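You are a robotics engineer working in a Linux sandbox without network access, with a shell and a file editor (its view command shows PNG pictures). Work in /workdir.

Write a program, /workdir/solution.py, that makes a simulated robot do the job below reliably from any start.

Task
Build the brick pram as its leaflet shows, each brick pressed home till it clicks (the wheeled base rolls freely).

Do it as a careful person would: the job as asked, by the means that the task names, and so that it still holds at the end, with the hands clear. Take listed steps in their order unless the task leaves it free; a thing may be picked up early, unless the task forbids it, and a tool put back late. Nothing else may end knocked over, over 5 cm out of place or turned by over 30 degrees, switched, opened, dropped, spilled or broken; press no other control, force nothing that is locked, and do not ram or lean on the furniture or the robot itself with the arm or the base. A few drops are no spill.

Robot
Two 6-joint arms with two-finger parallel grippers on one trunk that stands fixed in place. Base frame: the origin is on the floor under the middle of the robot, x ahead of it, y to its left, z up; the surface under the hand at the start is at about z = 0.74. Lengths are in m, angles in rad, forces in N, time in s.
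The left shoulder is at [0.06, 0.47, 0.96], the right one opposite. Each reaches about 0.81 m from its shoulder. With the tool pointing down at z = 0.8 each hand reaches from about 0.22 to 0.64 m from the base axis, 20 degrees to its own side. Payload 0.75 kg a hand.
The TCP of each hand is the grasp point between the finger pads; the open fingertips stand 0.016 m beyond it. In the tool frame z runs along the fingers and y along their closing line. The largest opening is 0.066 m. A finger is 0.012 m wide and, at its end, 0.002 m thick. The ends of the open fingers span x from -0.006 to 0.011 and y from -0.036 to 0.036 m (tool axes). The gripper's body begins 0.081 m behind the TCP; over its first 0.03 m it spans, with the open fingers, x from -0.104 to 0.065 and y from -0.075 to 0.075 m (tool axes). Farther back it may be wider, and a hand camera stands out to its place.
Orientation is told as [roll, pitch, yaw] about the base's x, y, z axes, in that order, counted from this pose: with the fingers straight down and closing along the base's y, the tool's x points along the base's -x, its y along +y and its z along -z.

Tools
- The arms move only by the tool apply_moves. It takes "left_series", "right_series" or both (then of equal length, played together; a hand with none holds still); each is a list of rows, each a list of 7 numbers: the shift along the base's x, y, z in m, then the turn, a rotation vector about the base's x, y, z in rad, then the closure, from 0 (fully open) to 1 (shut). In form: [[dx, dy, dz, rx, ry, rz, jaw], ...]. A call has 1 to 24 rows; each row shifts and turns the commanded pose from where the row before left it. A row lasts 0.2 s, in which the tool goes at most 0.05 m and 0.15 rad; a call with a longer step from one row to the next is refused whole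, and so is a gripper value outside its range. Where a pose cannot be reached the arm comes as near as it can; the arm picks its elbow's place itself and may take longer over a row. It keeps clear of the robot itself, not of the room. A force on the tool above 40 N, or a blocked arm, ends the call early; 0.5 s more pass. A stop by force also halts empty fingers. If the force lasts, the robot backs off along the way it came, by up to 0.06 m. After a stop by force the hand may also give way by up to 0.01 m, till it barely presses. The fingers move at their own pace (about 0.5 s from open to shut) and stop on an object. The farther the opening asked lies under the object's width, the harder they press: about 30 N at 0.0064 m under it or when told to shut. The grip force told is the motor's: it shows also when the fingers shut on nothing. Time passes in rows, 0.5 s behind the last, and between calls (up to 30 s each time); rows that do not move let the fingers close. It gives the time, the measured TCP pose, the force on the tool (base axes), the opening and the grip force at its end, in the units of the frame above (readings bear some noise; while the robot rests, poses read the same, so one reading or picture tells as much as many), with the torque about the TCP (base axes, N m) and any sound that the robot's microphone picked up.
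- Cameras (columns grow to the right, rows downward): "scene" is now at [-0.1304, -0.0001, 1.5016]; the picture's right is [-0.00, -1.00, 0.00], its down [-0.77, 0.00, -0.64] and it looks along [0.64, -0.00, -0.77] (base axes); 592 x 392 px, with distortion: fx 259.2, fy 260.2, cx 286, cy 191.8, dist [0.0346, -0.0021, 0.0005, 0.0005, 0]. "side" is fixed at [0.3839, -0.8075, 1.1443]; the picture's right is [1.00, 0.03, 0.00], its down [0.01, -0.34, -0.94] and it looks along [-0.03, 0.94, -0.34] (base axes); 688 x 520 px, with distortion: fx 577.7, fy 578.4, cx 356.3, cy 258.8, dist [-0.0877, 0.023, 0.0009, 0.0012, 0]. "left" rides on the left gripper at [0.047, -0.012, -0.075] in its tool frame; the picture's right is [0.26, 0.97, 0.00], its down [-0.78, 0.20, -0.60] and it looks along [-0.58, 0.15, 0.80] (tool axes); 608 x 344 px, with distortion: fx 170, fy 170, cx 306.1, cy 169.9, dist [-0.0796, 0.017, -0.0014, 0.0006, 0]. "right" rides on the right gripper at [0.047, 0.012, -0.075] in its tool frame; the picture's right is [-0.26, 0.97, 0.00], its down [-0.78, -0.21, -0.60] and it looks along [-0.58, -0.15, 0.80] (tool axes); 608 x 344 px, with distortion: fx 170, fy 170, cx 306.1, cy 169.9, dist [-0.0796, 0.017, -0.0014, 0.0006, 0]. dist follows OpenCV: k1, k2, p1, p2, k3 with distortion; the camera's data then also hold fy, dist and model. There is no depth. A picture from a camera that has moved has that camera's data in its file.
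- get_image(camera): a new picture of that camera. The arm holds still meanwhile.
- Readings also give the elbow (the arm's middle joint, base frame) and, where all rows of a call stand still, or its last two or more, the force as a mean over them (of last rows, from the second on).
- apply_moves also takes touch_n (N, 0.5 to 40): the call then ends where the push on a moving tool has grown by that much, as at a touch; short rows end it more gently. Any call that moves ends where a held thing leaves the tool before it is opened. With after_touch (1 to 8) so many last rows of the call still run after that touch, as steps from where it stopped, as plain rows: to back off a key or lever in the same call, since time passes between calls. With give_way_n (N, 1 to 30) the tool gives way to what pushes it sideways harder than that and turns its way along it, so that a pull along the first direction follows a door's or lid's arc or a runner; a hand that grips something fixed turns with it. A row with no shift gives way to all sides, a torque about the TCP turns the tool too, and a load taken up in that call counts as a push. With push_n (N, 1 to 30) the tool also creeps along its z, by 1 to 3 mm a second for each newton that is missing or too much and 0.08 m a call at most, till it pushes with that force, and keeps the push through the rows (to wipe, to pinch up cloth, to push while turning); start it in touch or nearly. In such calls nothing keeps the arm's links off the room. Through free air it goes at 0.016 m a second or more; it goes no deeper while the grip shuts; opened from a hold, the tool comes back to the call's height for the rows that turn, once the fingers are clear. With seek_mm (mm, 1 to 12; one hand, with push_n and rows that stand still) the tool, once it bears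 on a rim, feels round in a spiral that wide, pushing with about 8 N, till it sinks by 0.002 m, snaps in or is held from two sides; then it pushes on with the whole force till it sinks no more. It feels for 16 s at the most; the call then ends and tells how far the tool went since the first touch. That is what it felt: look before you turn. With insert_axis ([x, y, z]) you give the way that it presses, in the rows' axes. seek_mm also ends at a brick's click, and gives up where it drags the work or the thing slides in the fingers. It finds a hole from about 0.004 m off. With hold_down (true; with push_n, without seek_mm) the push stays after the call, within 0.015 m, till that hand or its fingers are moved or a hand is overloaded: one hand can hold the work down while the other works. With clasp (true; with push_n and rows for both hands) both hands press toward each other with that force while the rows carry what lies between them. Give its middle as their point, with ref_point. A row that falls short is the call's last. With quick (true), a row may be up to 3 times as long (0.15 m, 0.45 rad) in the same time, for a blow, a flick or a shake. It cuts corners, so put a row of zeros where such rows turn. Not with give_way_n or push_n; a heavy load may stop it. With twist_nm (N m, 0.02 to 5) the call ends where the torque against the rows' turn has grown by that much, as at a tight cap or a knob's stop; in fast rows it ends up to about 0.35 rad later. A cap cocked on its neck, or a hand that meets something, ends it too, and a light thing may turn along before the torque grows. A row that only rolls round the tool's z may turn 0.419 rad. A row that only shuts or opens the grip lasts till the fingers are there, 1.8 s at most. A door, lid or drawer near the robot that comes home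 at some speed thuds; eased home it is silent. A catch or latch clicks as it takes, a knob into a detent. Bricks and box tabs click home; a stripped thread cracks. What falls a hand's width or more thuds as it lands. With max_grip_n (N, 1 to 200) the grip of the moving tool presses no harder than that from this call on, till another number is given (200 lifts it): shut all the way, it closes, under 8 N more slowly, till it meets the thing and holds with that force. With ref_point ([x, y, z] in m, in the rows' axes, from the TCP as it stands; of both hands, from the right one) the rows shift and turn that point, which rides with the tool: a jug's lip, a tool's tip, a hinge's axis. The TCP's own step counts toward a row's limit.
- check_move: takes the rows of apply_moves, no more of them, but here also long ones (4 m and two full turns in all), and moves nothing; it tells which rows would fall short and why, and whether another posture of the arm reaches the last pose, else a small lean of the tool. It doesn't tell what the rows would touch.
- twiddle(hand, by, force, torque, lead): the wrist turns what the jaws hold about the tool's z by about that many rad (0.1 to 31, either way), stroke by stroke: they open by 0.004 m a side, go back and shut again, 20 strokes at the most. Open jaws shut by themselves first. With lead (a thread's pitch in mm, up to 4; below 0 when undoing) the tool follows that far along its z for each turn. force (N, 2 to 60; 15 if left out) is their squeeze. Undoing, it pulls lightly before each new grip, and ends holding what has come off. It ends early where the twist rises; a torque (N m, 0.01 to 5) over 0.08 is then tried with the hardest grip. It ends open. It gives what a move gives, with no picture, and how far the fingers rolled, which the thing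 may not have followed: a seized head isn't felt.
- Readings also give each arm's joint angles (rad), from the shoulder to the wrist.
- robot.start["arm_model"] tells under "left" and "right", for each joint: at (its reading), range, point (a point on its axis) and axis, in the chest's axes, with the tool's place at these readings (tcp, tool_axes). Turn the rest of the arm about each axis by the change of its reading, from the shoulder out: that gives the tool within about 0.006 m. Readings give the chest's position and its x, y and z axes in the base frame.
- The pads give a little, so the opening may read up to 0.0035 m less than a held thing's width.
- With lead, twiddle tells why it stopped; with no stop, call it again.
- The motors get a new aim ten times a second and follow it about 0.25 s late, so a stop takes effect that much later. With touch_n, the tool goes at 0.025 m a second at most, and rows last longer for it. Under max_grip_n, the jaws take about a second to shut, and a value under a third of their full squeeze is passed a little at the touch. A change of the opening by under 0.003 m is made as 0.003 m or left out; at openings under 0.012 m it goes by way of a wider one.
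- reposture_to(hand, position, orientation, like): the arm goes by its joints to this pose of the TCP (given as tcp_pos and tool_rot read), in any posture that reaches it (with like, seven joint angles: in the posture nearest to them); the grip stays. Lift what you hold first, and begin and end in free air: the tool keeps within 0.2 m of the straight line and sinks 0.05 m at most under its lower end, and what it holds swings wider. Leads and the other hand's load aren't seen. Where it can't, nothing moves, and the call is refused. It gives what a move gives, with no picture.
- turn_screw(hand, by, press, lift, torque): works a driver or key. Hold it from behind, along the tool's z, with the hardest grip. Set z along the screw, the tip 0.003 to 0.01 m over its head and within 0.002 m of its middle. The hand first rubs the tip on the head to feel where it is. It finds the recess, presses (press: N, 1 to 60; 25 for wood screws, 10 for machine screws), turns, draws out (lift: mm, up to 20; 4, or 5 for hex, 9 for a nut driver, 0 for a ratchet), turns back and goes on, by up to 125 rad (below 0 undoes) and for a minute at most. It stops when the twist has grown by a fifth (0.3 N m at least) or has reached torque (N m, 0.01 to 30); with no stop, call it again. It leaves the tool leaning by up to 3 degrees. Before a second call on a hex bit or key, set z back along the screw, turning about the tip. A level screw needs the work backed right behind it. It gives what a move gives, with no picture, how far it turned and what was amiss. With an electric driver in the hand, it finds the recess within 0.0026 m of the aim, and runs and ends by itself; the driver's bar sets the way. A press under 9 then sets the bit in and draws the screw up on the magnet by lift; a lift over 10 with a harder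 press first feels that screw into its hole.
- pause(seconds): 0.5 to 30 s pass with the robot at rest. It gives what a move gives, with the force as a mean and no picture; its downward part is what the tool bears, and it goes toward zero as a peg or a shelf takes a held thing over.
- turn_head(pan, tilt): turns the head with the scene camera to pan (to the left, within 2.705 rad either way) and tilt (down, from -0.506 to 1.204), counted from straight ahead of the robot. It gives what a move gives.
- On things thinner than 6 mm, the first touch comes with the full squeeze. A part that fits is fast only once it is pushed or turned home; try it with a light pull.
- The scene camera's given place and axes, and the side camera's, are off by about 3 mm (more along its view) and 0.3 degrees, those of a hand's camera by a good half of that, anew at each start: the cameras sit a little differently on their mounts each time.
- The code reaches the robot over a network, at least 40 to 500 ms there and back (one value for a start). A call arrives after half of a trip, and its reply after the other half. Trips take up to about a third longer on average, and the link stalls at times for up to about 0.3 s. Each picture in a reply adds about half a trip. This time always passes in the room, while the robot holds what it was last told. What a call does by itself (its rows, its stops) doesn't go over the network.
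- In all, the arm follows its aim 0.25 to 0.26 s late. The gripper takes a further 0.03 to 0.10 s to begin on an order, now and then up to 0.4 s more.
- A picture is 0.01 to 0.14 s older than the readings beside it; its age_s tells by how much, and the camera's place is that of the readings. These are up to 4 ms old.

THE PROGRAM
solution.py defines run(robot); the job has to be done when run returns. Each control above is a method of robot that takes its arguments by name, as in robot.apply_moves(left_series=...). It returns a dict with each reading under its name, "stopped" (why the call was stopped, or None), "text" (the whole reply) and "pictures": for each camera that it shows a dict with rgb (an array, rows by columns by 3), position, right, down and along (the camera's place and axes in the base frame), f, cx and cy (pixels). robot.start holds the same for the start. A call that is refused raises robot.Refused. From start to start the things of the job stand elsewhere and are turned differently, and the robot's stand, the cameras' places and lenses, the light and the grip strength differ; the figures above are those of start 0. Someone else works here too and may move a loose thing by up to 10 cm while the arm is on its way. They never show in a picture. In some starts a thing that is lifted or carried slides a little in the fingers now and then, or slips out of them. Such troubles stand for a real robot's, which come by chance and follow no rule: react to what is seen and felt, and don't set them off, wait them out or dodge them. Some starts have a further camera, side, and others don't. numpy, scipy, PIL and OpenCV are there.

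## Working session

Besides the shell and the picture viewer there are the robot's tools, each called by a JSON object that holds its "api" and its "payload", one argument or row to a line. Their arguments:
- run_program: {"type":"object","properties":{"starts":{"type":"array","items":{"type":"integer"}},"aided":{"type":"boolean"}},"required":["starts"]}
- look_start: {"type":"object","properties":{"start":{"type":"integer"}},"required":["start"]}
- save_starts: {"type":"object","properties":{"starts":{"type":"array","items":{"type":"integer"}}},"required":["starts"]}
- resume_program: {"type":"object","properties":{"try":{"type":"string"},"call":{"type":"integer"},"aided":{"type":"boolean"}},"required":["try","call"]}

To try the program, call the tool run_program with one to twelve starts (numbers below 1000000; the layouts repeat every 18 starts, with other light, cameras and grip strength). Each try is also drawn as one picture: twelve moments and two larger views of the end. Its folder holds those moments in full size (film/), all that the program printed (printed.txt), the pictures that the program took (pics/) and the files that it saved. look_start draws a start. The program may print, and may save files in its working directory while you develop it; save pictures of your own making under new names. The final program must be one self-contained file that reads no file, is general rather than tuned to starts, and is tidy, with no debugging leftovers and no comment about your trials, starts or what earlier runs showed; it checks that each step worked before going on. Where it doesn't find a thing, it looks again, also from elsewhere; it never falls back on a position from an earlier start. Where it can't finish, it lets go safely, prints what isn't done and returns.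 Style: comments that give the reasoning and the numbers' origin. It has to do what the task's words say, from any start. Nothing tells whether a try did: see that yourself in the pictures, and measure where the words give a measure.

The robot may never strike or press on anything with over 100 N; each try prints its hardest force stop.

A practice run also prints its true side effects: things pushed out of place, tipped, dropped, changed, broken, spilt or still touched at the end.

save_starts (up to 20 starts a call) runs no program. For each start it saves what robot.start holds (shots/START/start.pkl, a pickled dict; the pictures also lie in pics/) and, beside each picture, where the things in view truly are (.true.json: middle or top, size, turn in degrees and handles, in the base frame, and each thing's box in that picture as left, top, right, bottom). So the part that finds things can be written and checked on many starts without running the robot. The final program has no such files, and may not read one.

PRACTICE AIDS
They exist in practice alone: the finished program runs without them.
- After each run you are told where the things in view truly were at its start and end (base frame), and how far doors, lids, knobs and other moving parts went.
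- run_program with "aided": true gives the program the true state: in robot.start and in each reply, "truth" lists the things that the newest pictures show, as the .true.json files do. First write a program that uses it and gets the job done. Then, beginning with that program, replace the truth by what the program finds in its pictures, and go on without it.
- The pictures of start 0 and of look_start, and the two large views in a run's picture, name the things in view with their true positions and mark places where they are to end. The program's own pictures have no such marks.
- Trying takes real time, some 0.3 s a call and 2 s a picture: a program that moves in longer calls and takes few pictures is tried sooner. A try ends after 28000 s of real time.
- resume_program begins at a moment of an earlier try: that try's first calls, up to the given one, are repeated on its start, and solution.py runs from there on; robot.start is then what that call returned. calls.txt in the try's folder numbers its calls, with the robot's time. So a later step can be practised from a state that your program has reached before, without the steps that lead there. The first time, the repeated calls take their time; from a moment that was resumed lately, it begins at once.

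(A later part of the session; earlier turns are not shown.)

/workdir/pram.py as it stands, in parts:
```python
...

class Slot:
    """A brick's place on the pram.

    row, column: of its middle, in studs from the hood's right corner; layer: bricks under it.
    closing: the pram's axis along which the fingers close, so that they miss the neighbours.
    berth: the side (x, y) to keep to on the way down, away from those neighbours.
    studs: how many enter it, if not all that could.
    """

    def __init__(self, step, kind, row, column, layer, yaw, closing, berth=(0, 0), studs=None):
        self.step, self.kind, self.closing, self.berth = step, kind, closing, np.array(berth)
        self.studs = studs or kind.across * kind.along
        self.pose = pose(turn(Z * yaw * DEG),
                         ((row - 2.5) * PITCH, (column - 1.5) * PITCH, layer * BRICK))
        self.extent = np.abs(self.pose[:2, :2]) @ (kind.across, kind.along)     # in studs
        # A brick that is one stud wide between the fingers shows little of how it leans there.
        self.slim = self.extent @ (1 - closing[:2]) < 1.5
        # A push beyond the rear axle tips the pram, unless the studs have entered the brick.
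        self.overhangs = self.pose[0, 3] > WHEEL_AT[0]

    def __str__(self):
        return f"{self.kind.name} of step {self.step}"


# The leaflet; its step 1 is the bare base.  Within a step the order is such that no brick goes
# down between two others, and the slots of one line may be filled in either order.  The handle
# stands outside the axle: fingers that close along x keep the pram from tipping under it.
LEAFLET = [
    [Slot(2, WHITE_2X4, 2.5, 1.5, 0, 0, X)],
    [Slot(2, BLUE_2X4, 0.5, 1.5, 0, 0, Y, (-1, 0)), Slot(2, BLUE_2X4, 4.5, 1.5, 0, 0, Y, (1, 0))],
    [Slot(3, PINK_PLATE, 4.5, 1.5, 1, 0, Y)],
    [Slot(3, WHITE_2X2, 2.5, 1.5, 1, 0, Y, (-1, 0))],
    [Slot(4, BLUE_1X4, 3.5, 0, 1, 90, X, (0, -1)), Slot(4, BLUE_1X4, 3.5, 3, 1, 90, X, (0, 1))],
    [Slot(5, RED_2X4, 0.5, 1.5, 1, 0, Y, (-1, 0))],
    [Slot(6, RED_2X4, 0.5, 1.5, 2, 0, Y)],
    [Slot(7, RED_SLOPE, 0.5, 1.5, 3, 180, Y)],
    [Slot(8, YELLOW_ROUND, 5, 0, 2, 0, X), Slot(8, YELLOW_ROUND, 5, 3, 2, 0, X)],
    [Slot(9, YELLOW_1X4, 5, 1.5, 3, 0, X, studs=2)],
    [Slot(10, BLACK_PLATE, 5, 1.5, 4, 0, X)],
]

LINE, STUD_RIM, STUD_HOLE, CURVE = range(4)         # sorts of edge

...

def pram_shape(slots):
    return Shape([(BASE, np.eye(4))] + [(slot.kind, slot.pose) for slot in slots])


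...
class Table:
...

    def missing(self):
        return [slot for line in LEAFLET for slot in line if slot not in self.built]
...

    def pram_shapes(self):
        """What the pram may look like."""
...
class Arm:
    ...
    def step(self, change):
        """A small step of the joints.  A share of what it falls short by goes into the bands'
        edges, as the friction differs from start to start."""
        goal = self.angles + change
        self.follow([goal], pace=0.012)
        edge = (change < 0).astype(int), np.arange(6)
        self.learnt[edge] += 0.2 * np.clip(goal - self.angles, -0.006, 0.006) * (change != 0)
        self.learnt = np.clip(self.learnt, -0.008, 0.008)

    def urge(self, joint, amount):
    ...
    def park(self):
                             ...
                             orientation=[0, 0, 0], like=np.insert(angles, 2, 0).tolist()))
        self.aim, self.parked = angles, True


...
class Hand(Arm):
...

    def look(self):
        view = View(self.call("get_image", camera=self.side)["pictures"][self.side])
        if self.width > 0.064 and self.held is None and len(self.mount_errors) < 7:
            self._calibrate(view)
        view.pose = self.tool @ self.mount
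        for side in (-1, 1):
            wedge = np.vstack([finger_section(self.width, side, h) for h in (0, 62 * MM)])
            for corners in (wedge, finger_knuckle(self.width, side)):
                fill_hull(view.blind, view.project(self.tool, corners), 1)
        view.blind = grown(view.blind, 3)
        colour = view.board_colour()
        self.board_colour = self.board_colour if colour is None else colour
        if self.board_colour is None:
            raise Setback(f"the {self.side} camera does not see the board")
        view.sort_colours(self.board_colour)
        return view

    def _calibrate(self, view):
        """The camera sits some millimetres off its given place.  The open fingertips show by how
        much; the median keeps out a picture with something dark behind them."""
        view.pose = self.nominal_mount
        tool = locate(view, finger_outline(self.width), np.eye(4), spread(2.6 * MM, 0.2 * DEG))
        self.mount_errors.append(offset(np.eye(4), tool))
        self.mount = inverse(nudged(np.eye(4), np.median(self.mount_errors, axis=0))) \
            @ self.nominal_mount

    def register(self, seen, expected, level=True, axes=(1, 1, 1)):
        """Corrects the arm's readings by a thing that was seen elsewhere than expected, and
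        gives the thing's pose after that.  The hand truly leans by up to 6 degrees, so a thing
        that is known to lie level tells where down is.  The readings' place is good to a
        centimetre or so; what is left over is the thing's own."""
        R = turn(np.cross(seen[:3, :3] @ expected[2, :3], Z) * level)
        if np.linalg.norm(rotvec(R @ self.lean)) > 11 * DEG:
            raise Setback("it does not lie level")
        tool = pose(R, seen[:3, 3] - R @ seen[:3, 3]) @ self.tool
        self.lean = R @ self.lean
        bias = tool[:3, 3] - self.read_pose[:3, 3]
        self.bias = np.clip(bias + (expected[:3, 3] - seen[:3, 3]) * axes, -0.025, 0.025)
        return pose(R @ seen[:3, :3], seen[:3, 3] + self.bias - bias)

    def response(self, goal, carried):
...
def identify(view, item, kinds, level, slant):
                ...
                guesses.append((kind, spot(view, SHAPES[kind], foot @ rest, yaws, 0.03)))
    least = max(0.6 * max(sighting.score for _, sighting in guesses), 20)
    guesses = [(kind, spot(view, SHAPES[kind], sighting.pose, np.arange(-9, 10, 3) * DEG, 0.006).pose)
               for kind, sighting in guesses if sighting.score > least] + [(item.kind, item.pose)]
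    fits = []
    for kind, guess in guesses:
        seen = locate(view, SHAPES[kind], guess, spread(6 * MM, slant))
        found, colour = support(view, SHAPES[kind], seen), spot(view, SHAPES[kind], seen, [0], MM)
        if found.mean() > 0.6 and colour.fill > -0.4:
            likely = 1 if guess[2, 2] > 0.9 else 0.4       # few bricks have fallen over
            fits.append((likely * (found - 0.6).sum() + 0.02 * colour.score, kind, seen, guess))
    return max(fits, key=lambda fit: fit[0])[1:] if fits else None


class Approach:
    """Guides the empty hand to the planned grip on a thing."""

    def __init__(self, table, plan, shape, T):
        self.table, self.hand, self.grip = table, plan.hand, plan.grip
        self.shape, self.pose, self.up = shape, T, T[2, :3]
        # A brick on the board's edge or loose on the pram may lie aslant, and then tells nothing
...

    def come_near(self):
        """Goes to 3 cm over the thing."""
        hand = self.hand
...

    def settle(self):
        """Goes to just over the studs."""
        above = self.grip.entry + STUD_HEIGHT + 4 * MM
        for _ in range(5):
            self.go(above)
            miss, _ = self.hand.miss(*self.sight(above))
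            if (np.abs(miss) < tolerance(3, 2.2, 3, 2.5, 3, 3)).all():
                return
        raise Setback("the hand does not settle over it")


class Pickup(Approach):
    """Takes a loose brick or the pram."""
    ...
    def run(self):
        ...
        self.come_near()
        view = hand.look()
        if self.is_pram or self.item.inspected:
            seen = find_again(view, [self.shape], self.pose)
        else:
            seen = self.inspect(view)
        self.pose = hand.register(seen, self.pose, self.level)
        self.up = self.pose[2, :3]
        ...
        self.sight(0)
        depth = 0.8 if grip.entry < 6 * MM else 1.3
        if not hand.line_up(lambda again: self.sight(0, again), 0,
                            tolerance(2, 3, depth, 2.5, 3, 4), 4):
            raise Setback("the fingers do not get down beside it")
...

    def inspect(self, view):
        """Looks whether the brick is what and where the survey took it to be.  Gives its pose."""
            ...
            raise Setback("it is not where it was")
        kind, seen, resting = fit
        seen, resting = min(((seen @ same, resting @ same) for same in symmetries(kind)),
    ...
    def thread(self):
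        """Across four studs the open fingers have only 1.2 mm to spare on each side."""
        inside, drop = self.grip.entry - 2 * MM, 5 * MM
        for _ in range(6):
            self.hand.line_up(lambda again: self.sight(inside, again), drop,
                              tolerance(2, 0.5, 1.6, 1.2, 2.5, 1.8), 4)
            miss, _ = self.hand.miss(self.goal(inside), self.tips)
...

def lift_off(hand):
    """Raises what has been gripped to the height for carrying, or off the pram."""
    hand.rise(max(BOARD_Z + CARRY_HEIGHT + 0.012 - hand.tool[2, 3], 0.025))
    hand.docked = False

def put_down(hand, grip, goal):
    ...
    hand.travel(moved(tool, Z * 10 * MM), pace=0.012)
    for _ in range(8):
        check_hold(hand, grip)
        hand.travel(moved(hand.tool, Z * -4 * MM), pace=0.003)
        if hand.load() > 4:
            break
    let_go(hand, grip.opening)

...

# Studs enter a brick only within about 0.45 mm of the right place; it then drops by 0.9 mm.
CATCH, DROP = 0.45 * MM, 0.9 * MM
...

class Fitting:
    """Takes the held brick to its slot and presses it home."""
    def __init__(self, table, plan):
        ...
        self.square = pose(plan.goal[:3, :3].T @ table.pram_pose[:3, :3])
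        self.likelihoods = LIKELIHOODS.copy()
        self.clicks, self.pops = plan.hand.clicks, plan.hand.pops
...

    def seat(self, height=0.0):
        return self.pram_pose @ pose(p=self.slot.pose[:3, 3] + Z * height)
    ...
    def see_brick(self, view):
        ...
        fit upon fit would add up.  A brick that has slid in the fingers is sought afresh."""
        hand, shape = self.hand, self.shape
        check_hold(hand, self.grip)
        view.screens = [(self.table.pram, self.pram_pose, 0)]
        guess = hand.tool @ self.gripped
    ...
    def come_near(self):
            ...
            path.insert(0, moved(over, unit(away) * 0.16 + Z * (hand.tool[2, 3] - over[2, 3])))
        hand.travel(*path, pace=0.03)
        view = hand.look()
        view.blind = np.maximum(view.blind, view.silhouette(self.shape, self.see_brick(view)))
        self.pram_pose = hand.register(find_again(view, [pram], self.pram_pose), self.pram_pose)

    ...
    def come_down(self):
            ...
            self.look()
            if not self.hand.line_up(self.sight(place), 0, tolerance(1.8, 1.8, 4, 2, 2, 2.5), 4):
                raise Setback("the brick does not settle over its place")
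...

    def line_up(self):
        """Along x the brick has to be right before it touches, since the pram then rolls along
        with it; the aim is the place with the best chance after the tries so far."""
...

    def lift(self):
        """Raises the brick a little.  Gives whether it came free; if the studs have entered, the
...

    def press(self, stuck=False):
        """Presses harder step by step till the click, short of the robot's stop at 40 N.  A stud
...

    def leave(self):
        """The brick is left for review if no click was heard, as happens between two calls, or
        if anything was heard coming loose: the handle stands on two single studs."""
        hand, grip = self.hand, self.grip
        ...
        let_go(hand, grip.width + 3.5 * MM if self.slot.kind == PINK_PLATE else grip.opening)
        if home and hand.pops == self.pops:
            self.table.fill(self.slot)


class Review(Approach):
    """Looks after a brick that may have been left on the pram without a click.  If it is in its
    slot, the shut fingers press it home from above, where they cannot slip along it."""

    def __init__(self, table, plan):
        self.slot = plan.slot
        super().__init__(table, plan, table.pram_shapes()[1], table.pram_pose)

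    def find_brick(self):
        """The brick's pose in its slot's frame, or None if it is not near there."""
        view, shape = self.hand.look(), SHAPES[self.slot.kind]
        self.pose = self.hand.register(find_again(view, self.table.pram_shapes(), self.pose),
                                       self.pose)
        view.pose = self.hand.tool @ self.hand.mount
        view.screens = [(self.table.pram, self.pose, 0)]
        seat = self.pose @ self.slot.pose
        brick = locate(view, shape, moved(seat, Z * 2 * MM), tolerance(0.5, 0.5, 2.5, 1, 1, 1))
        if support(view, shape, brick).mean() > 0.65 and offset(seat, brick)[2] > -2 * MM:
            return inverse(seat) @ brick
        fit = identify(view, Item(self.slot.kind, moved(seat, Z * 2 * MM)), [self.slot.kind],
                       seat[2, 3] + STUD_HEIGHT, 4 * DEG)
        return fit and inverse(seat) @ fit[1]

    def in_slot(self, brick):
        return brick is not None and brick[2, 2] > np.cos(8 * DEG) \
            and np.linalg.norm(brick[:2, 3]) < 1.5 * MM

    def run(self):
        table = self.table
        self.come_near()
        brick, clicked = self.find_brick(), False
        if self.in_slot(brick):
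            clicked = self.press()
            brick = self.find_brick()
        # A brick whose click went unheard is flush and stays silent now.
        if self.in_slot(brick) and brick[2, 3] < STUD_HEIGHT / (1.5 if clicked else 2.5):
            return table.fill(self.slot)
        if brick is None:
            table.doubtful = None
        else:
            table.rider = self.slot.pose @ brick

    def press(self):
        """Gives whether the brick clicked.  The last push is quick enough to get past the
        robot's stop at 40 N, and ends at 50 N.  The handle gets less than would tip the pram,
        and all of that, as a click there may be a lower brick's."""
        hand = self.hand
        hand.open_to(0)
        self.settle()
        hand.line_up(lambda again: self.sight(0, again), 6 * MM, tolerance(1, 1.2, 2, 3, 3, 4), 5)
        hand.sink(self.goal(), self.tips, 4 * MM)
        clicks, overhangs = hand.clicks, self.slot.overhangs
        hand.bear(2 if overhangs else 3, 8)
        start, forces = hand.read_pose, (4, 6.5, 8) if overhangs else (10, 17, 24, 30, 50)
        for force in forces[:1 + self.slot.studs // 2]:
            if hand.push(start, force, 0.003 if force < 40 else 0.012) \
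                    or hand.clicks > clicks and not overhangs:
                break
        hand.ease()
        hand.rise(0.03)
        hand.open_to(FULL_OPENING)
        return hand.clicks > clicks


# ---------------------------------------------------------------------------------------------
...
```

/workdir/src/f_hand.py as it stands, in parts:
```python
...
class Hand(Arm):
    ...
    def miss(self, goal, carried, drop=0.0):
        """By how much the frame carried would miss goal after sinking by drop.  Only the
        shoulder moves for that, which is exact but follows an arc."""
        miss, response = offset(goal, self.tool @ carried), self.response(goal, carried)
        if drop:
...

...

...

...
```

View /workdir/tmp/a.png

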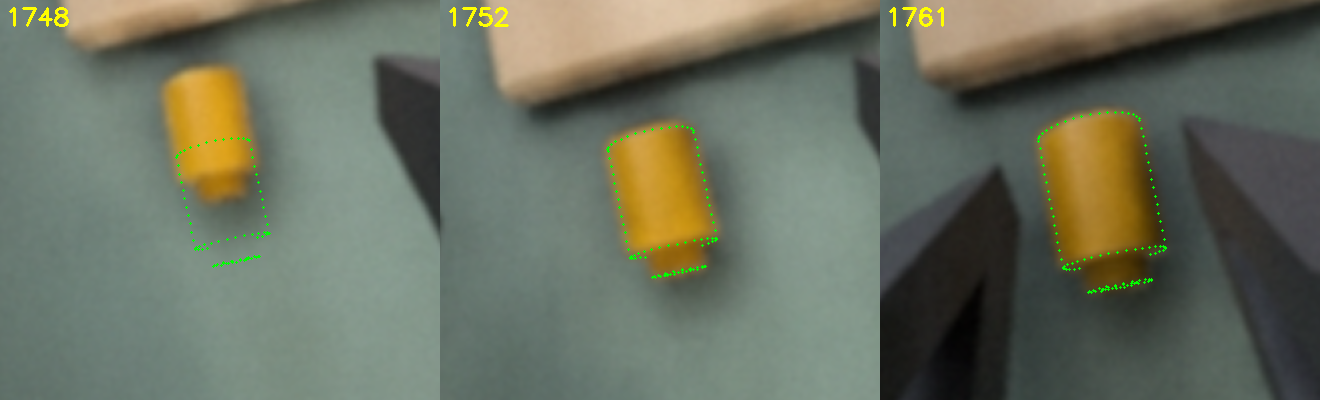

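```bash
cd /workdir && cat tmp/ed.py && cp -r src src_036 && cat > tmp/e1.py <<'E'
import sys; sys.path.insert(0,'tmp')
from ed import *
# ---- leaflet
between('b','class Slot:','LINE, STUD_RIM','''class Slot:
    """A brick's place on the pram.

    row, column: of its middle, in studs from the hood's right corner; layer: bricks under it.
    closing: the pram's axis along which the fingers close, so that they miss the neighbours.
    berth: the side (x, y) to keep to on the way down, away from those neighbours.
    abuts: the neighbour toward the handle is tall enough to guide the brick.
    studs: how many enter it, if not all that could.
    """

    def __init__(self, step, kind, row, column, layer, yaw, closing, berth=(0, 0), abuts=False,
                 studs=None):
        self.step, self.kind, self.closing, self.berth = step, kind, closing, np.array(berth)
        self.abuts, self.studs = abuts, studs or kind.across * kind.along
        self.pose = pose(turn(Z * yaw * DEG),
                         ((row - 2.5) * PITCH, (column - 1.5) * PITCH, layer * BRICK))
        self.extent = np.abs(self.pose[:2, :2]) @ (kind.across, kind.along)     # in studs
        # A brick that is one stud wide between the fingers shows little of how it leans there.
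        self.slim = self.extent @ (1 - closing[:2]) < 1.5
        # The handle stands beyond the rear axle, where a push of 11 N tips the pram.  That is
        # enough for one stud, but for more the hood has to be held down.
        self.overhangs = self.pose[0, 3] > WHEEL_AT[0]
        self.tips_pram = self.overhangs and self.studs > 1

    def __str__(self):
        return f"{self.kind.name} of step {self.step}"


# The leaflet; its step 1 is the bare base.  The slots of one line may be filled in either order.
# A step is built from the handle's end, so no brick goes down between two others, and a hand
# that leans toward the robot leans away from the neighbour.  Where there is room the fingers
# close along x: then the pram cannot tip about the pads.
LEAFLET = [
    [Slot(2, BLUE_2X4, 4.5, 1.5, 0, 0, X)],
    [Slot(2, WHITE_2X4, 2.5, 1.5, 0, 0, Y, (-1, 0), abuts=True)],
    [Slot(2, BLUE_2X4, 0.5, 1.5, 0, 0, Y, (-1, 0), abuts=True)],
    [Slot(3, PINK_PLATE, 4.5, 1.5, 1, 0, X)],
    [Slot(3, WHITE_2X2, 2.5, 1.5, 1, 0, Y, (-1, 0))],
    [Slot(4, BLUE_1X4, 3.5, 0, 1, 90, X, (0, -1)), Slot(4, BLUE_1X4, 3.5, 3, 1, 90, X, (0, 1))],
    [Slot(5, RED_2X4, 0.5, 1.5, 1, 0, Y, (-1, 0), abuts=True)],
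    [Slot(6, RED_2X4, 0.5, 1.5, 2, 0, X)],
    [Slot(7, RED_SLOPE, 0.5, 1.5, 3, 180, Y)],
    [Slot(8, YELLOW_ROUND, 5, 0, 2, 0, X), Slot(8, YELLOW_ROUND, 5, 3, 2, 0, X)],
    [Slot(9, YELLOW_1X4, 5, 1.5, 3, 0, X, studs=2)],
    [Slot(10, BLACK_PLATE, 5, 1.5, 4, 0, X)],
]
HOOD_STUD = np.array([-1.5 * PITCH, 0, 4 * BRICK + STUD_HEIGHT])    # amid the slope's stud tops

''')
sub('b','''def pram_shape(slots):
    return Shape([(BASE, np.eye(4))] + [(slot.kind, slot.pose) for slot in slots])
''','''def pram_shape(slots, *others):
    return Shape([(BASE, np.eye(4)), *((slot.kind, slot.pose) for slot in slots), *others])
''')
# ---- arm
sub('e','''        goal = self.angles + change
        self.follow([goal], pace=0.012)
        edge = (change < 0).astype(int), np.arange(6)
        self.learnt[edge] += 0.2 * np.clip(goal - self.angles, -0.006, 0.006) * (change != 0)
        self.learnt = np.clip(self.learnt, -0.008, 0.008)
''','''        goal = self.angles + change
        self.follow([goal], pace=0.012)
        shares = np.array([[0.2, 0.1], [0.1, 0.2]])[:, (change < 0).astype(int)] * (change != 0)
        self.learnt += shares * np.clip(goal - self.angles, -0.008, 0.008)
        self.learnt = np.clip(self.learnt, -0.012, 0.012)
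''')
sub('e','''        """A small step of the joints.  A share of what it falls short by goes into the bands'
        edges, as the friction differs from start to start."""''','''        """A small step of the joints.  A share of what it falls short by goes into the bands'
        edges, both the one that was used and the other, as friction and sag differ from start to
        start and from posture to posture."""''')
sub('e','''        self.aim, self.parked = angles, True
''','''        self.aim, self.parked, self.learnt = angles, True, self.learnt / 2
''')
# ---- hand
between('f','    def line_up(self, sight','# @@none@@' if 0 else None,'''    def line_up(self, sight, drop, tolerance, pictures):
        """Trims till the miss is within the tolerance by the readings, and then checks by a new
        picture, with a third more for its noise.  sight(again) gives the goal and the frame
        carried, from a new picture if again."""
        for count in range(pictures + 1):
            goal, carried = sight(count > 0)
            if (np.abs(self.miss(goal, carried, drop)[0]) < 1.33 * tolerance).all():
                return True
            for _ in range(4 if count < pictures else 0):
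                self.trim(*self.miss(goal, carried, drop), tolerance)
                if (np.abs(self.miss(goal, carried, drop)[0]) < tolerance).all():
                    break
        return False

    def sink(self, goal, carried, depth, swing=0.0):
        """Lowers the frame carried along goal's z with the shoulder alone.  The other joints are
        put at ease, so that they don't give way when it touches.  The waist turns by swing, most
        of it beforehand."""
        start, end = self.slack_aim(), self.slack_aim(0)
        end[SHOULDER] -= depth / self.response(goal, carried)[2, SHOULDER]
        if swing:
            turned = (self.angles + self.edges()[int(swing < 0)])[WAIST]
            start[WAIST], end[WAIST] = turned + 0.7 * swing, turned + swing
        self.move([start, end] if swing else [end], pace=0.004)


''')
sub('f','''        """By how much the frame carried would miss goal after sinking by drop.  Only the
        shoulder moves for that, which is exact but follows an arc."""
        miss, response = offset(goal, self.tool @ carried), self.response(goal, carried)
        if drop:
            arc = np.eye(6)
            arc[:2, 2] = -response[:2, SHOULDER] / response[2, SHOULDER]
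''','''        """By how much the frame carried would miss goal after sinking by drop.  Only the
        shoulder moves for that, which follows an arc; the arm's give at the touch takes back
        about half of the arc's way sideways."""
        miss, response = offset(goal, self.tool @ carried), self.response(goal, carried)
        if drop:
            arc = np.eye(6)
            arc[:2, 2] = -0.5 * response[:2, SHOULDER] / response[2, SHOULDER]
''')
# ---- planner
sub('g','''    return [make_grip(slot.pose[0, :3] * inward, side * closing, Z, tilt,
                      2 * np.abs(closing) @ half_size(kind), kind.height, lowest)
            for side in (1, -1) for tilt in (FLAT_TILTS if slot.slim else TILTS)]
''','''    grips = [make_grip(slot.pose[0, :3] * inward, side * closing, Z, tilt,
                       2 * np.abs(closing) @ half_size(kind), kind.height, lowest)
             for side in (1, -1) for tilt in (FLAT_TILTS if slot.slim else TILTS)]
    # Fingers that leant toward the neighbour would come down on its ends.
    return [grip for grip in grips if not slot.abuts or (slot.pose @ grip.tool)[0, 2] > 0]
''')
between('g','def top_presses','def resting_axis','''def seesaw_presses(slot):
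    """One finger stands on the handle and the other 2 mm over the hood, as the brick goes home.
    The pram tips only till the hood meets that finger, and as the axle is near the handle, that
    gets four fifths of the push.  A second hand on the hood would keep the pram from rolling,
    and a push of 1 N along it pries the handle off."""
    handle = slot.pose[:3, 3] + Z * (slot.kind.height + STUD_HEIGHT)
    hood = HOOD_STUD + Z * 2 * MM
    middle, closing = (handle + hood) / 2, unit(handle - hood)
    up, opening = np.cross(closing, Y), np.linalg.norm(handle - hood) - TIP_THICKNESS
    return [make_grip(middle, side * closing, up, tilt, 0, middle @ up, middle @ up)
            ._replace(width=opening, opening=opening) for side in (1, -1) for tilt in FLAT_TILTS]


def top_presses(slot):
    """The ways to set the fingertips on a brick in its slot, in the pram's frame.  The low corner
    of the shut fingers bears, toward the pram's middle: between the studs, or on the rim of a
    round brick's stud."""
    if slot.tips_pram:
        return seesaw_presses(slot)
    top, inward, presses = slot.pose[2, 3] + slot.kind.height, 2 * MM, []
    if slot.overhangs:
        top, inward = top + STUD_HEIGHT, (STUD_RADIUS + STUD_BORE) / 2
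    for side, tilt in itertools.product((1, -1), FLAT_TILTS if slot.overhangs else TILTS):
        closing = side * slot.closing
        middle = slot.pose[:3, 3] + np.cross(Z, closing) * TIP_HALF_WIDTH * np.sign(tilt)
        middle[0] -= np.sign(slot.pose[0, 3]) * inward
        presses.append(make_grip(middle, closing, Z, tilt, 0, top, top))
    return presses


''')
sub('g','''make_grip(X * max(x, -26 * MM), side * Y, Z, tilt * DEG, 2 * half_size(BASE)[1], top,
                      top - 10 * MM) for side in (1, -1) for tilt in (20, 10, 30, 0, 36, 42)]''','''make_grip(X * np.clip(x, -26 * MM, 26 * MM), side * Y, Z, tilt * DEG,
                      2 * half_size(BASE)[1], top, top - 10 * MM)
            for side in (1, -1) for tilt in (20, 10, 30, 0, 36, 42)]''')
sub('g','''        """Whether the hand can be at T and above it, with roll to spare for corrections."""
        solutions = [hand.kinematics.solve(hand.as_read(moved(T, Z * z))) for z in (0, 0.05)]
        return all(angles is not None and abs(angles[5]) < 2.75 for angles in solutions)
''','''        """Whether the hand can be at T and above it and be corrected there: with roll to spare,
        and with the wrist bent, as a straight one cannot turn the hand sideways."""
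        solutions = [hand.kinematics.solve(hand.as_read(moved(T, Z * z))) for z in (0, 0.05)]
        return all(angles is not None and abs(angles[5]) < 2.75 and angles[4] > 0.25
                   for angles in solutions)
''')
sub('g','''        wheels = [apply(T, WHEEL_AT * (i, j, 1)) for i in (-1, 1) for j in (-1.3, 1.3)]
        safe = min(map(table.inside_board, wheels)) > 12 * MM and T[0, 0] > np.cos(20 * DEG)
''','''        safe = table.wheel_margin() > 2 * WHEEL_MARGIN and T[0, 0] > np.cos(20 * DEG)
''')
sub('g','''PRAM_MARGIN = 0.07          # from the board's front edge to the pram's middle
''','''PRAM_MARGIN = 0.07          # from the board's front edge to the pram's middle
WHEEL_MARGIN = 0.011        # no work is done on a pram with a wheel nearer to an edge than this
''')
sub('g','self.pram_move(0.07 if table.built else 0.02)','self.pram_move(0.045 if table.built else 0.02)')
sub('d','''    def missing(self):''','''    def wheel_margin(self):
        return min(self.inside_board(apply(self.pram_pose, WHEEL_AT * (i, j, 1)))
                   for i in (-1, 1) for j in (-1.2, 1.2))

    def missing(self):''')
sub('d','''    def pram_shapes(self):''','''    def doubt_last(self):
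        """Has the brick that was fitted last looked at again."""
        self.doubtful = self.built.pop() if self.built else None
        self.pram = pram_shape(self.built)

    def pram_shapes(self):''')
E
python3 tmp/e1.py && tail -5 src/f_hand.py && head -12 src/g_plan.py
```

```text
def sub(f,a,b,cnt=1):
    f=f if '/' in f else [x for x in __import__('glob').glob('/workdir/src/%s_*'%f)][0]
    s=open(f).read(); assert a in s,(f,a[:60]); open(f,'w').write(s.replace(a,b,cnt))
def between(f,a,b,new):
    f=f if '/' in f else [x for x in __import__('glob').glob('/workdir/src/%s_*'%f)][0]
    s=open(f).read(); i=s.index(a); j=s.index(b,i+1) if b else len(s); open(f,'w').write(s[:i]+new+s[j:])
            turned = (self.angles + self.edges()[int(swing < 0)])[WAIST]
            start[WAIST], end[WAIST] = turned + 0.7 * swing, turned + swing
        self.move([start, end] if swing else [end], pace=0.004)


# ---------------------------------------------------------------------------------------------
# Grips and plans
# ---------------------------------------------------------------------------------------------

# tool: the tool's pose in the thing's frame.  entry: how far the fingertips reach under its top.
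Grip = namedtuple("Grip", "tool width opening entry tilt")
Plan = namedtuple("Plan", "cost hand item grip goal slot")

# The hand leans about its closing line, with its camera on the high side.  That brings the wrist
# nearer to the shoulder and lets the camera look down on the studs.
TILTS = np.array([20, 28, 12, 35, 3, -8]) * DEG
# At these the camera, which looks across the fingers at 35 degrees, also sees a brick's side.
```

```bash
cd /workdir && cat > tmp/e2.py <<'E'
import sys; sys.path.insert(0,'tmp')
from ed import *
between('h','    least = max(0.6 * max(sighting.score','class Approach:','''    least = max(0.6 * max(sighting.score for _, sighting in guesses), 20)
    guesses = [(kind, spot(view, SHAPES[kind], rough.pose, np.arange(-9, 10, 3) * DEG, 0.006).pose)
               for kind, rough in guesses if rough.score > least]
    shifts = [0] if guesses else [0, -0.012, 0.012]
    guesses += [(item.kind, moved(item.pose, (x, y, 0))) for x in shifts for y in shifts]
    fits = []
    for kind, guess in guesses:
        try:
            seen = locate(view, SHAPES[kind], guess, spread(6 * MM, slant))
            found, colour = support(view, SHAPES[kind], seen), spot(view, SHAPES[kind], seen, [0], MM)
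        except Setback:
            continue
        if found.mean() > 0.6 - 0.25 * min(colour.fill + 0.4, 0):
            likely = 1 if guess[2, 2] > 0.9 else 0.4       # few bricks have fallen over
            fits.append((likely * (found - 0.6).sum() + 0.02 * colour.score, kind, seen, guess))
    return max(fits, key=lambda fit: fit[0])[1:] if fits else None


''')
between('h','    def settle(self):','class Pickup(','''    def settle(self):
        """Goes to just over the studs."""
        above = self.grip.entry + STUD_HEIGHT + 4 * MM
        self.go(above)
        self.sight(above)
        if not self.hand.line_up(lambda again: self.sight(above, again), 0,
                                 tolerance(2.3, 1.7, 2.3, 2, 2.3, 2.3), 4):
            raise Setback("the hand does not settle over it")


''')
sub('h','''        view = hand.look()
        if self.is_pram or self.item.inspected:
            seen = find_again(view, [self.shape], self.pose)
        else:
            seen = self.inspect(view)
''','''        known = self.is_pram or self.item.inspected
        seen = find_again(hand.look(), [self.shape], self.pose) if known else self.inspect()
''')
sub('h','''        depth = 0.8 if grip.entry < 6 * MM else 1.3
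        if not hand.line_up(lambda again: self.sight(0, again), 0,
                            tolerance(2, 3, depth, 2.5, 3, 4), 4):''','''        depth = 0.65 if grip.entry < 6 * MM else 1.1
        if not hand.line_up(lambda again: self.sight(0, again), 0,
                            tolerance(1.6, 2.3, depth, 2, 2.3, 3), 4):''')
between('h','    def inspect(self, view):','        kind, seen, resting = fit','''    def inspect(self):
        """Looks whether the brick is what and where the survey took it to be, if need be from a
        second place, where the gloss lies elsewhere.  Gives its pose."""
        hand, item = self.hand, self.item
        kinds = [slot.kind for slot in self.table.missing() if slot.kind.colour == item.kind.colour]
        for aside in (0, 0.03):
            if aside:
                hand.travel(nudged(hand.tool, np.r_[-aside, 0, -aside / 2, 0, 0, 0]) if
                            self.grip.tilt < 0 else nudged(hand.tool, np.r_[aside, 0, 0, 0, 0, 0]))
            fit = identify(hand.look(), item, kinds, self.table.level(item.middle()),
                           (4 if self.level else 7) * DEG)
            if fit:
                break
        else:
            self.table.phantoms.append(item)
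            raise Setback("it is not where it was")
''')
sub('h','''            if aside:
                hand.travel(nudged(hand.tool, np.r_[-aside, 0, -aside / 2, 0, 0, 0]) if
                            self.grip.tilt < 0 else nudged(hand.tool, np.r_[aside, 0, 0, 0, 0, 0]))
''','''            if aside:
                hand.travel(moved(hand.tool, unit(hand.tool[:3, 0] * (1, 1, 0)) * aside))
''')
sub('h','''        inside, drop = self.grip.entry - 2 * MM, 5 * MM''','''        inside, drop = self.grip.entry - 2 * MM, 6 * MM''')
sub('h','tolerance(2, 0.5, 1.6, 1.2, 2.5, 1.8), 4)','tolerance(1.6, 0.45, 1.2, 1, 2, 1.4), 4)')
sub('h','''    for _ in range(8):
        check_hold(hand, grip)
        hand.travel(moved(hand.tool, Z * -4 * MM), pace=0.003)
        if hand.load() > 4:
            break
''','''    for _ in range(10):
        check_hold(hand, grip)
        height = hand.tool[2, 3]
        hand.travel(moved(hand.tool, Z * -4 * MM), pace=0.003)
        if hand.tool[2, 3] > height - 1.3 * MM:
            break
''')
between('h','# Studs enter a brick only within','class Fitting:','''# Studs enter a brick only within about 0.65 mm of the right place; it then drops by 0.9 mm.
CATCH, DROP = 0.65 * MM, 0.9 * MM
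LANDING = 0.55 * MM     # the scatter of a brick's place as it is set down
ERRORS = np.linspace(-1.5, 1.5, 61) * MM    # that the camera may make along the pram


def catches(error):
    """The chance that the studs catch a brick that is so far off."""
    return 0.8 * np.exp(-(error / CATCH) ** 4)


def bell(value, width):
    return np.exp(-0.5 * (value / width) ** 2)


''')
between('h','        self.likelihoods = LIKELIHOODS.copy()','    def seat(self','''        # The camera's error, as measured on bricks that had gone home: it is larger when it looks
        # along the pram, and the edge of a neighbour draws that of the brick.
        self.likelihoods = bell(ERRORS - (0.5 * MM if self.slot.berth[0] else 0),
                                (0.4 if self.slot.closing[1] else 0.3) * MM)
        self.clicks, self.pops = plan.hand.clicks, plan.hand.pops
        # The brick is set down on the side away from any neighbour and slid across the pram, by
        # this much more than the camera says.
        self.side = np.sign(self.slot.pose[1, 3]) or 1
        self.doubt = (1.8 if self.slot.slim else 1.0) * MM
        # Heights are seen up to 1.3 mm off, so they are judged against those seen on the studs.
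        self.heights, self.hand_on_studs = [], plan.hand.read_pose[2, 3]

    @property
    def on_studs(self):
        return np.median(self.heights or [STUD_HEIGHT])

''')
between('h','        hand, shape = self.hand, self.shape\n        check_hold','        view.screens = [(self.table.pram, self.pram_pose, 0)]','''        hand, shape = self.hand, self.shape
''')
between('h','    def look(self):\n        """Measures brick','    def come_near(self):\n        """Carries','''    def look(self):
        """Measures brick and pram.  Gives whether the pram stands on its four wheels; a brick
        that touches it may tip it or lift it."""
        hand, pram = self.hand, self.table.pram
        check_hold(hand, self.grip)
        try:
            view = hand.look()
            self.see_brick(view)
            seen = locate(view, pram, self.pram_pose, spread(2.5 * MM, 2 * DEG))
            if support(view, pram, seen).mean() < 0.85 * self.pram_support:
                seen = find_again(view, [pram], levelled(self.pram_pose))
            self.pram_support = max(support(view, pram, seen).mean(), 0.6)
        except Setback:
            if hand.docked:
                return False
            raise
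        self.table.pram_pose = levelled(seen)
        self.table.pram_pose[2, 3] = BOARD_Z + DECK_HEIGHT
        self.pram_pose = seen if hand.docked else hand.register(seen, self.table.pram_pose, axes=Z)
        return self.pram_pose[2, 2] > np.cos(3 * DEG)

    def run(self):
        self.table.doubtful = self.slot
        if self.hand.docked and not self.lift():    # it was gripped on the pram, and is stuck
            return self.finish()
        self.come_near()
        self.come_down()
        for _ in range(14):
            if self.table.wheel_margin() < WHEEL_MARGIN \\
                    or self.hand.stretch(self.hand.tool) > LONGEST_STRETCH + 0.008:
                raise Setback("the pram has rolled too far")
            if not self.line_up():
                continue
            if self.touch() and self.slide() and self.press():
                return self.leave()
            if not self.lift():
                return self.finish()
        raise Setback("the brick does not go onto its studs")

''')
sub('h','''        lift_off(hand)
        self.see_brick(hand.look())
''','''        lift_off(hand)
        check_hold(hand, self.grip)
        self.see_brick(hand.look())
''')
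sub('h','''        hand.travel(*path, pace=0.03)
        view = hand.look()
''','''        hand.travel(*path, pace=0.03)
        check_hold(hand, self.grip)
        view = hand.look()
''')
sub('h','tolerance(1.8, 1.8, 4, 2, 2, 2.5), 4)','tolerance(1.4, 1.4, 3, 1.7, 1.7, 2), 4)')
between('h','    def line_up(self):\n        """Along x','    def lift(self):','''    def swing(self):
        """The turn of the waist that takes a brick 3 mm toward the neighbour that guides it.  The
        pram rolls back from it, and that leaves the brick two seams off, which the studs catch."""
        return 3 * MM / self.waist()[0] if self.slot.abuts else 0.0

    def line_up(self):
        """Along x the brick has to be right before it touches, since the pram then rolls along
        with it; the aim is the place with the best chance after the tries so far."""
        slot, waist = self.slot, self.waist()
        ahead = ERRORS[np.argmax(bell(ERRORS[:, None] - ERRORS, LANDING) @ self.likelihoods)]
        aside = self.side * (self.doubt + 0.9 * MM)
        # Its top leans away from a neighbour that it slides toward, so as not to meet it early.
        place = np.array([ahead, aside, STUD_HEIGHT, -slot.berth[1] * 1.5 * DEG, 0,
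                          aside * waist[5] / waist[1]])
        # A turn may put the outermost studs off by 0.25 mm sideways and by 0.35 mm in height.
        span = (slot.extent - 0.99) * PITCH / 2
        limits = tolerance(0.45, 0.9, 1.5, 1, 1, 5)
        limits[3:] = np.minimum(limits[3:], MM * np.r_[0.35 / span[::-1], 0.25 / span.max()])
        if slot.abuts:
            place -= self.swing() * waist
            place[0], place[4], limits[0] = -0.8 * MM, 0.5 * DEG, 0.8 * MM
        return self.hand.line_up(self.sight(place), 3.4 * MM, limits, 4)

    def set_down(self, swing=0.0):
        """Lowers the brick till it bears lightly.  Gives whether the pram stays level."""
        hand, load = self.hand, 2 if self.slot.overhangs else 2.5
        clearance = max(0, hand.read_pose[2, 3] - self.hand_on_studs)
        hand.docked, self.clicks = True, hand.clicks
        hand.sink(self.seat(), self.carried(), clearance + 0.8 * MM * load, swing)
        hand.bear(load, 8)
        return self.look()

    def touch(self):
        """Gives whether the brick has come to rest on its studs, with a chance to be caught."""
        self.hand_on_studs = self.hand.read_pose[2, 3] - (self.gap()[2] - self.on_studs)
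        level, gap = self.set_down(self.swing()), self.gap()
        if level and gap[2] < -3 * MM:
            raise Setback("there is nothing under the brick")
        if gap[2] > STUD_HEIGHT + 1.8 * MM:     # it rests on a neighbour
            self.likelihoods *= 1 - catches(gap[0] - ERRORS)
            return False
        chance = catches(gap[0] - ERRORS) @ self.likelihoods / self.likelihoods.sum()
        return level and (chance > 0.1 or gap[2] < self.on_studs - DROP
                          or self.slot.abuts and gap[0] > 0)

    def slide(self):
        """Slides the brick across the studs, which the waist does at a constant height.  Gives
        whether it dropped in or stuck there."""
        hand, side, waist = self.hand, self.side, self.waist()[1]
        first = gap = self.gap()
        if self.heights and abs(gap[1]) < self.doubt and gap[2] < self.on_studs - DROP:
            return True
        edge = hand.edges()[int(side * waist > 0), WAIST]
        slack, strain = (hand.angles - hand.aim)[WAIST] + edge, 0.0
        # The arm bends by 3 or 4 mm before a brick begins to slide.
        while strain < 6 * MM and side * gap[1] > 0.2 * MM - self.doubt:
            if abs(gap[1]) > self.doubt or strain > 0:
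                self.heights.append(gap[2])
            step = np.clip(side * gap[1] + self.doubt, MM, 1.8 * MM)
            hand.urge(WAIST, slack - side * step / waist)
            if not self.look():
                return False
            last, gap = gap, self.gap()
            slack, strain = 0, strain + step - side * (last[1] - gap[1])
            if abs(gap[1]) < self.doubt and gap[2] < first[2] - 0.6 * DROP:
                return True
        if abs(gap[1]) < self.doubt and strain >= 6 * MM:
            return True
        self.likelihoods *= 1 - catches((first[0] + gap[0]) / 2 - ERRORS)
        return False

''')
between('h','    def press(self, stuck=False):','    def leave(self):','''    def press(self):
        """Presses harder step by step till the click, short of the robot's stop at 40 N; a stud
        takes up to 4.5 N.  Gives whether the brick went down.  The long bricks of the handle are
        only pressed so far that they stay on."""
        hand, start, slot = self.hand, self.hand.read_pose, self.slot
        if slot.tips_pram:
            hand.push(start, 3.3)
            return self.look() and -2.5 * MM < self.gap()[2] < self.on_studs - 0.7 * DROP
        hardest = min(40, 12 + 4.5 * slot.studs)
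        for load in (3, 5.5) if slot.overhangs else np.linspace(4 + slot.studs, hardest, 6):
            if hand.push(start, load) or not self.look() or hand.force > 33 \\
                    or self.sunk() and self.clicked():
                break
        return self.sunk()

    def finish(self):
        """Presses a brick that is stuck on its studs."""
        self.set_down()
        self.press()
        self.leave()

''')
sub('h','''        if home and hand.pops == self.pops:
''','''        if home and hand.pops == self.pops and not self.slot.tips_pram:
''')
sub('h','''        if anything was heard coming loose: the handle stands on two single studs."""''','''        if anything was heard coming loose."""''')
between('h','class Review(Approach):',None,'''class Review(Approach):
    """Looks after a brick that may have been left on the pram without a click.  If it is in its
    slot, the fingertips press it home from above, where they cannot slip along it."""

    def __init__(self, table, plan):
        self.slot = plan.slot
        super().__init__(table, plan, table.pram_shapes()[1], table.pram_pose)

    def find_brick(self):
        """The brick's pose in its slot's frame, or None if it is not near there."""
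        table, kind, view = self.table, self.slot.kind, self.hand.look()
        self.pose = self.hand.register(find_again(view, table.pram_shapes(), self.pose), self.pose)
        view.pose = self.hand.tool @ self.hand.mount
        seat = self.pose @ self.slot.pose

        def explains(brick):
            """The bricks beneath have like edges, so the pram must look more like one with it."""
            view.screens = []
            shapes = pram_shape(table.built, (kind, inverse(self.pose) @ brick)), table.pram
            with_it, without = ((support(view, shape, self.pose) - 0.6).sum() for shape in shapes)
            view.screens = [(table.pram, self.pose, 0)]
            return with_it > without and support(view, SHAPES[kind], brick).mean() > 0.55

        view.screens = [(table.pram, self.pose, 0)]
        brick = locate(view, SHAPES[kind], moved(seat, Z * 2 * MM),
                       tolerance(0.5, 0.5, 2.5, 1, 1, 1))
        if offset(seat, brick)[2] > -2 * MM and explains(brick):
            return inverse(seat) @ brick
        fit = identify(view, Item(kind, moved(seat, Z * 2 * MM)), [kind], seat[2, 3] + STUD_HEIGHT,
                       4 * DEG)
        return inverse(seat) @ fit[1] if fit and explains(fit[1]) else None

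    def in_slot(self, brick):
        return brick is not None and brick[2, 2] > np.cos(8 * DEG) \\
            and np.linalg.norm(brick[:2, 3]) < 1.5 * MM

    def run(self):
        table, hand = self.table, self.hand
        self.come_near()
        brick, clicks, pops = self.find_brick(), hand.clicks, hand.pops
        if self.in_slot(brick):
            self.press()
            brick = self.find_brick()
        # A brick whose click went unheard is flush and stays silent now.
        flush = STUD_HEIGHT / (1.8 if hand.clicks > clicks else 2.5)
        if brick is None:
            table.doubtful = None
        elif not self.in_slot(brick) or brick[2, 3] > flush:
            table.rider = self.slot.pose @ brick
        elif hand.pops == pops:
            table.fill(self.slot)

    def press(self):
        """The last push on a big brick is quick enough to get past the robot's stop at 40 N, and
        ends at 50 N.  The handle gets every push, as a click there may be a lower brick's."""
        hand, slot = self.hand, self.slot
        hand.open_to(self.grip.width)
        self.settle()
        limits = tolerance(1.2, 1, 1.5, 0.45, 2.3, 1.5) if slot.tips_pram \\
            else tolerance(0.8, 0.9, 1.5, 2.3, 2.3, 3)
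        if not hand.line_up(lambda again: self.sight(0, again), 7 * MM, limits, 5):
            raise Setback("the fingertips do not settle over it")
        hand.sink(self.goal(), self.tips, 4 * MM)
        hand.bear(2 if slot.overhangs else 3, 10)
        start, clicks = hand.read_pose, hand.clicks
        forces = (10, 17, 24, 30, 50)[:1 + slot.studs // 2]
        if slot.overhangs:
            forces = (4, 7, 11, 16, 22, 27)[:2 + slot.studs]
        for force in forces:
            if hand.push(start, force, 0.003 if force < 40 else 0.012) \\
                    or hand.clicks > clicks and not slot.overhangs:
                break
        hand.ease()
        hand.rise(0.03)
        hand.open_to(FULL_OPENING)


''')
E
python3 tmp/e2.py; grep -n "_limit\|def _patch_fits" src/d_survey.py
```

```text
69:        self._limit(view, REACH_FAR)
75:        self._limit(view, self.board[:, 0].max() + 0.02)    # the leaflet lies behind the board
93:    def _limit(view, far):
131:    def _patch_fits(self, view, pixel, kinds):
```

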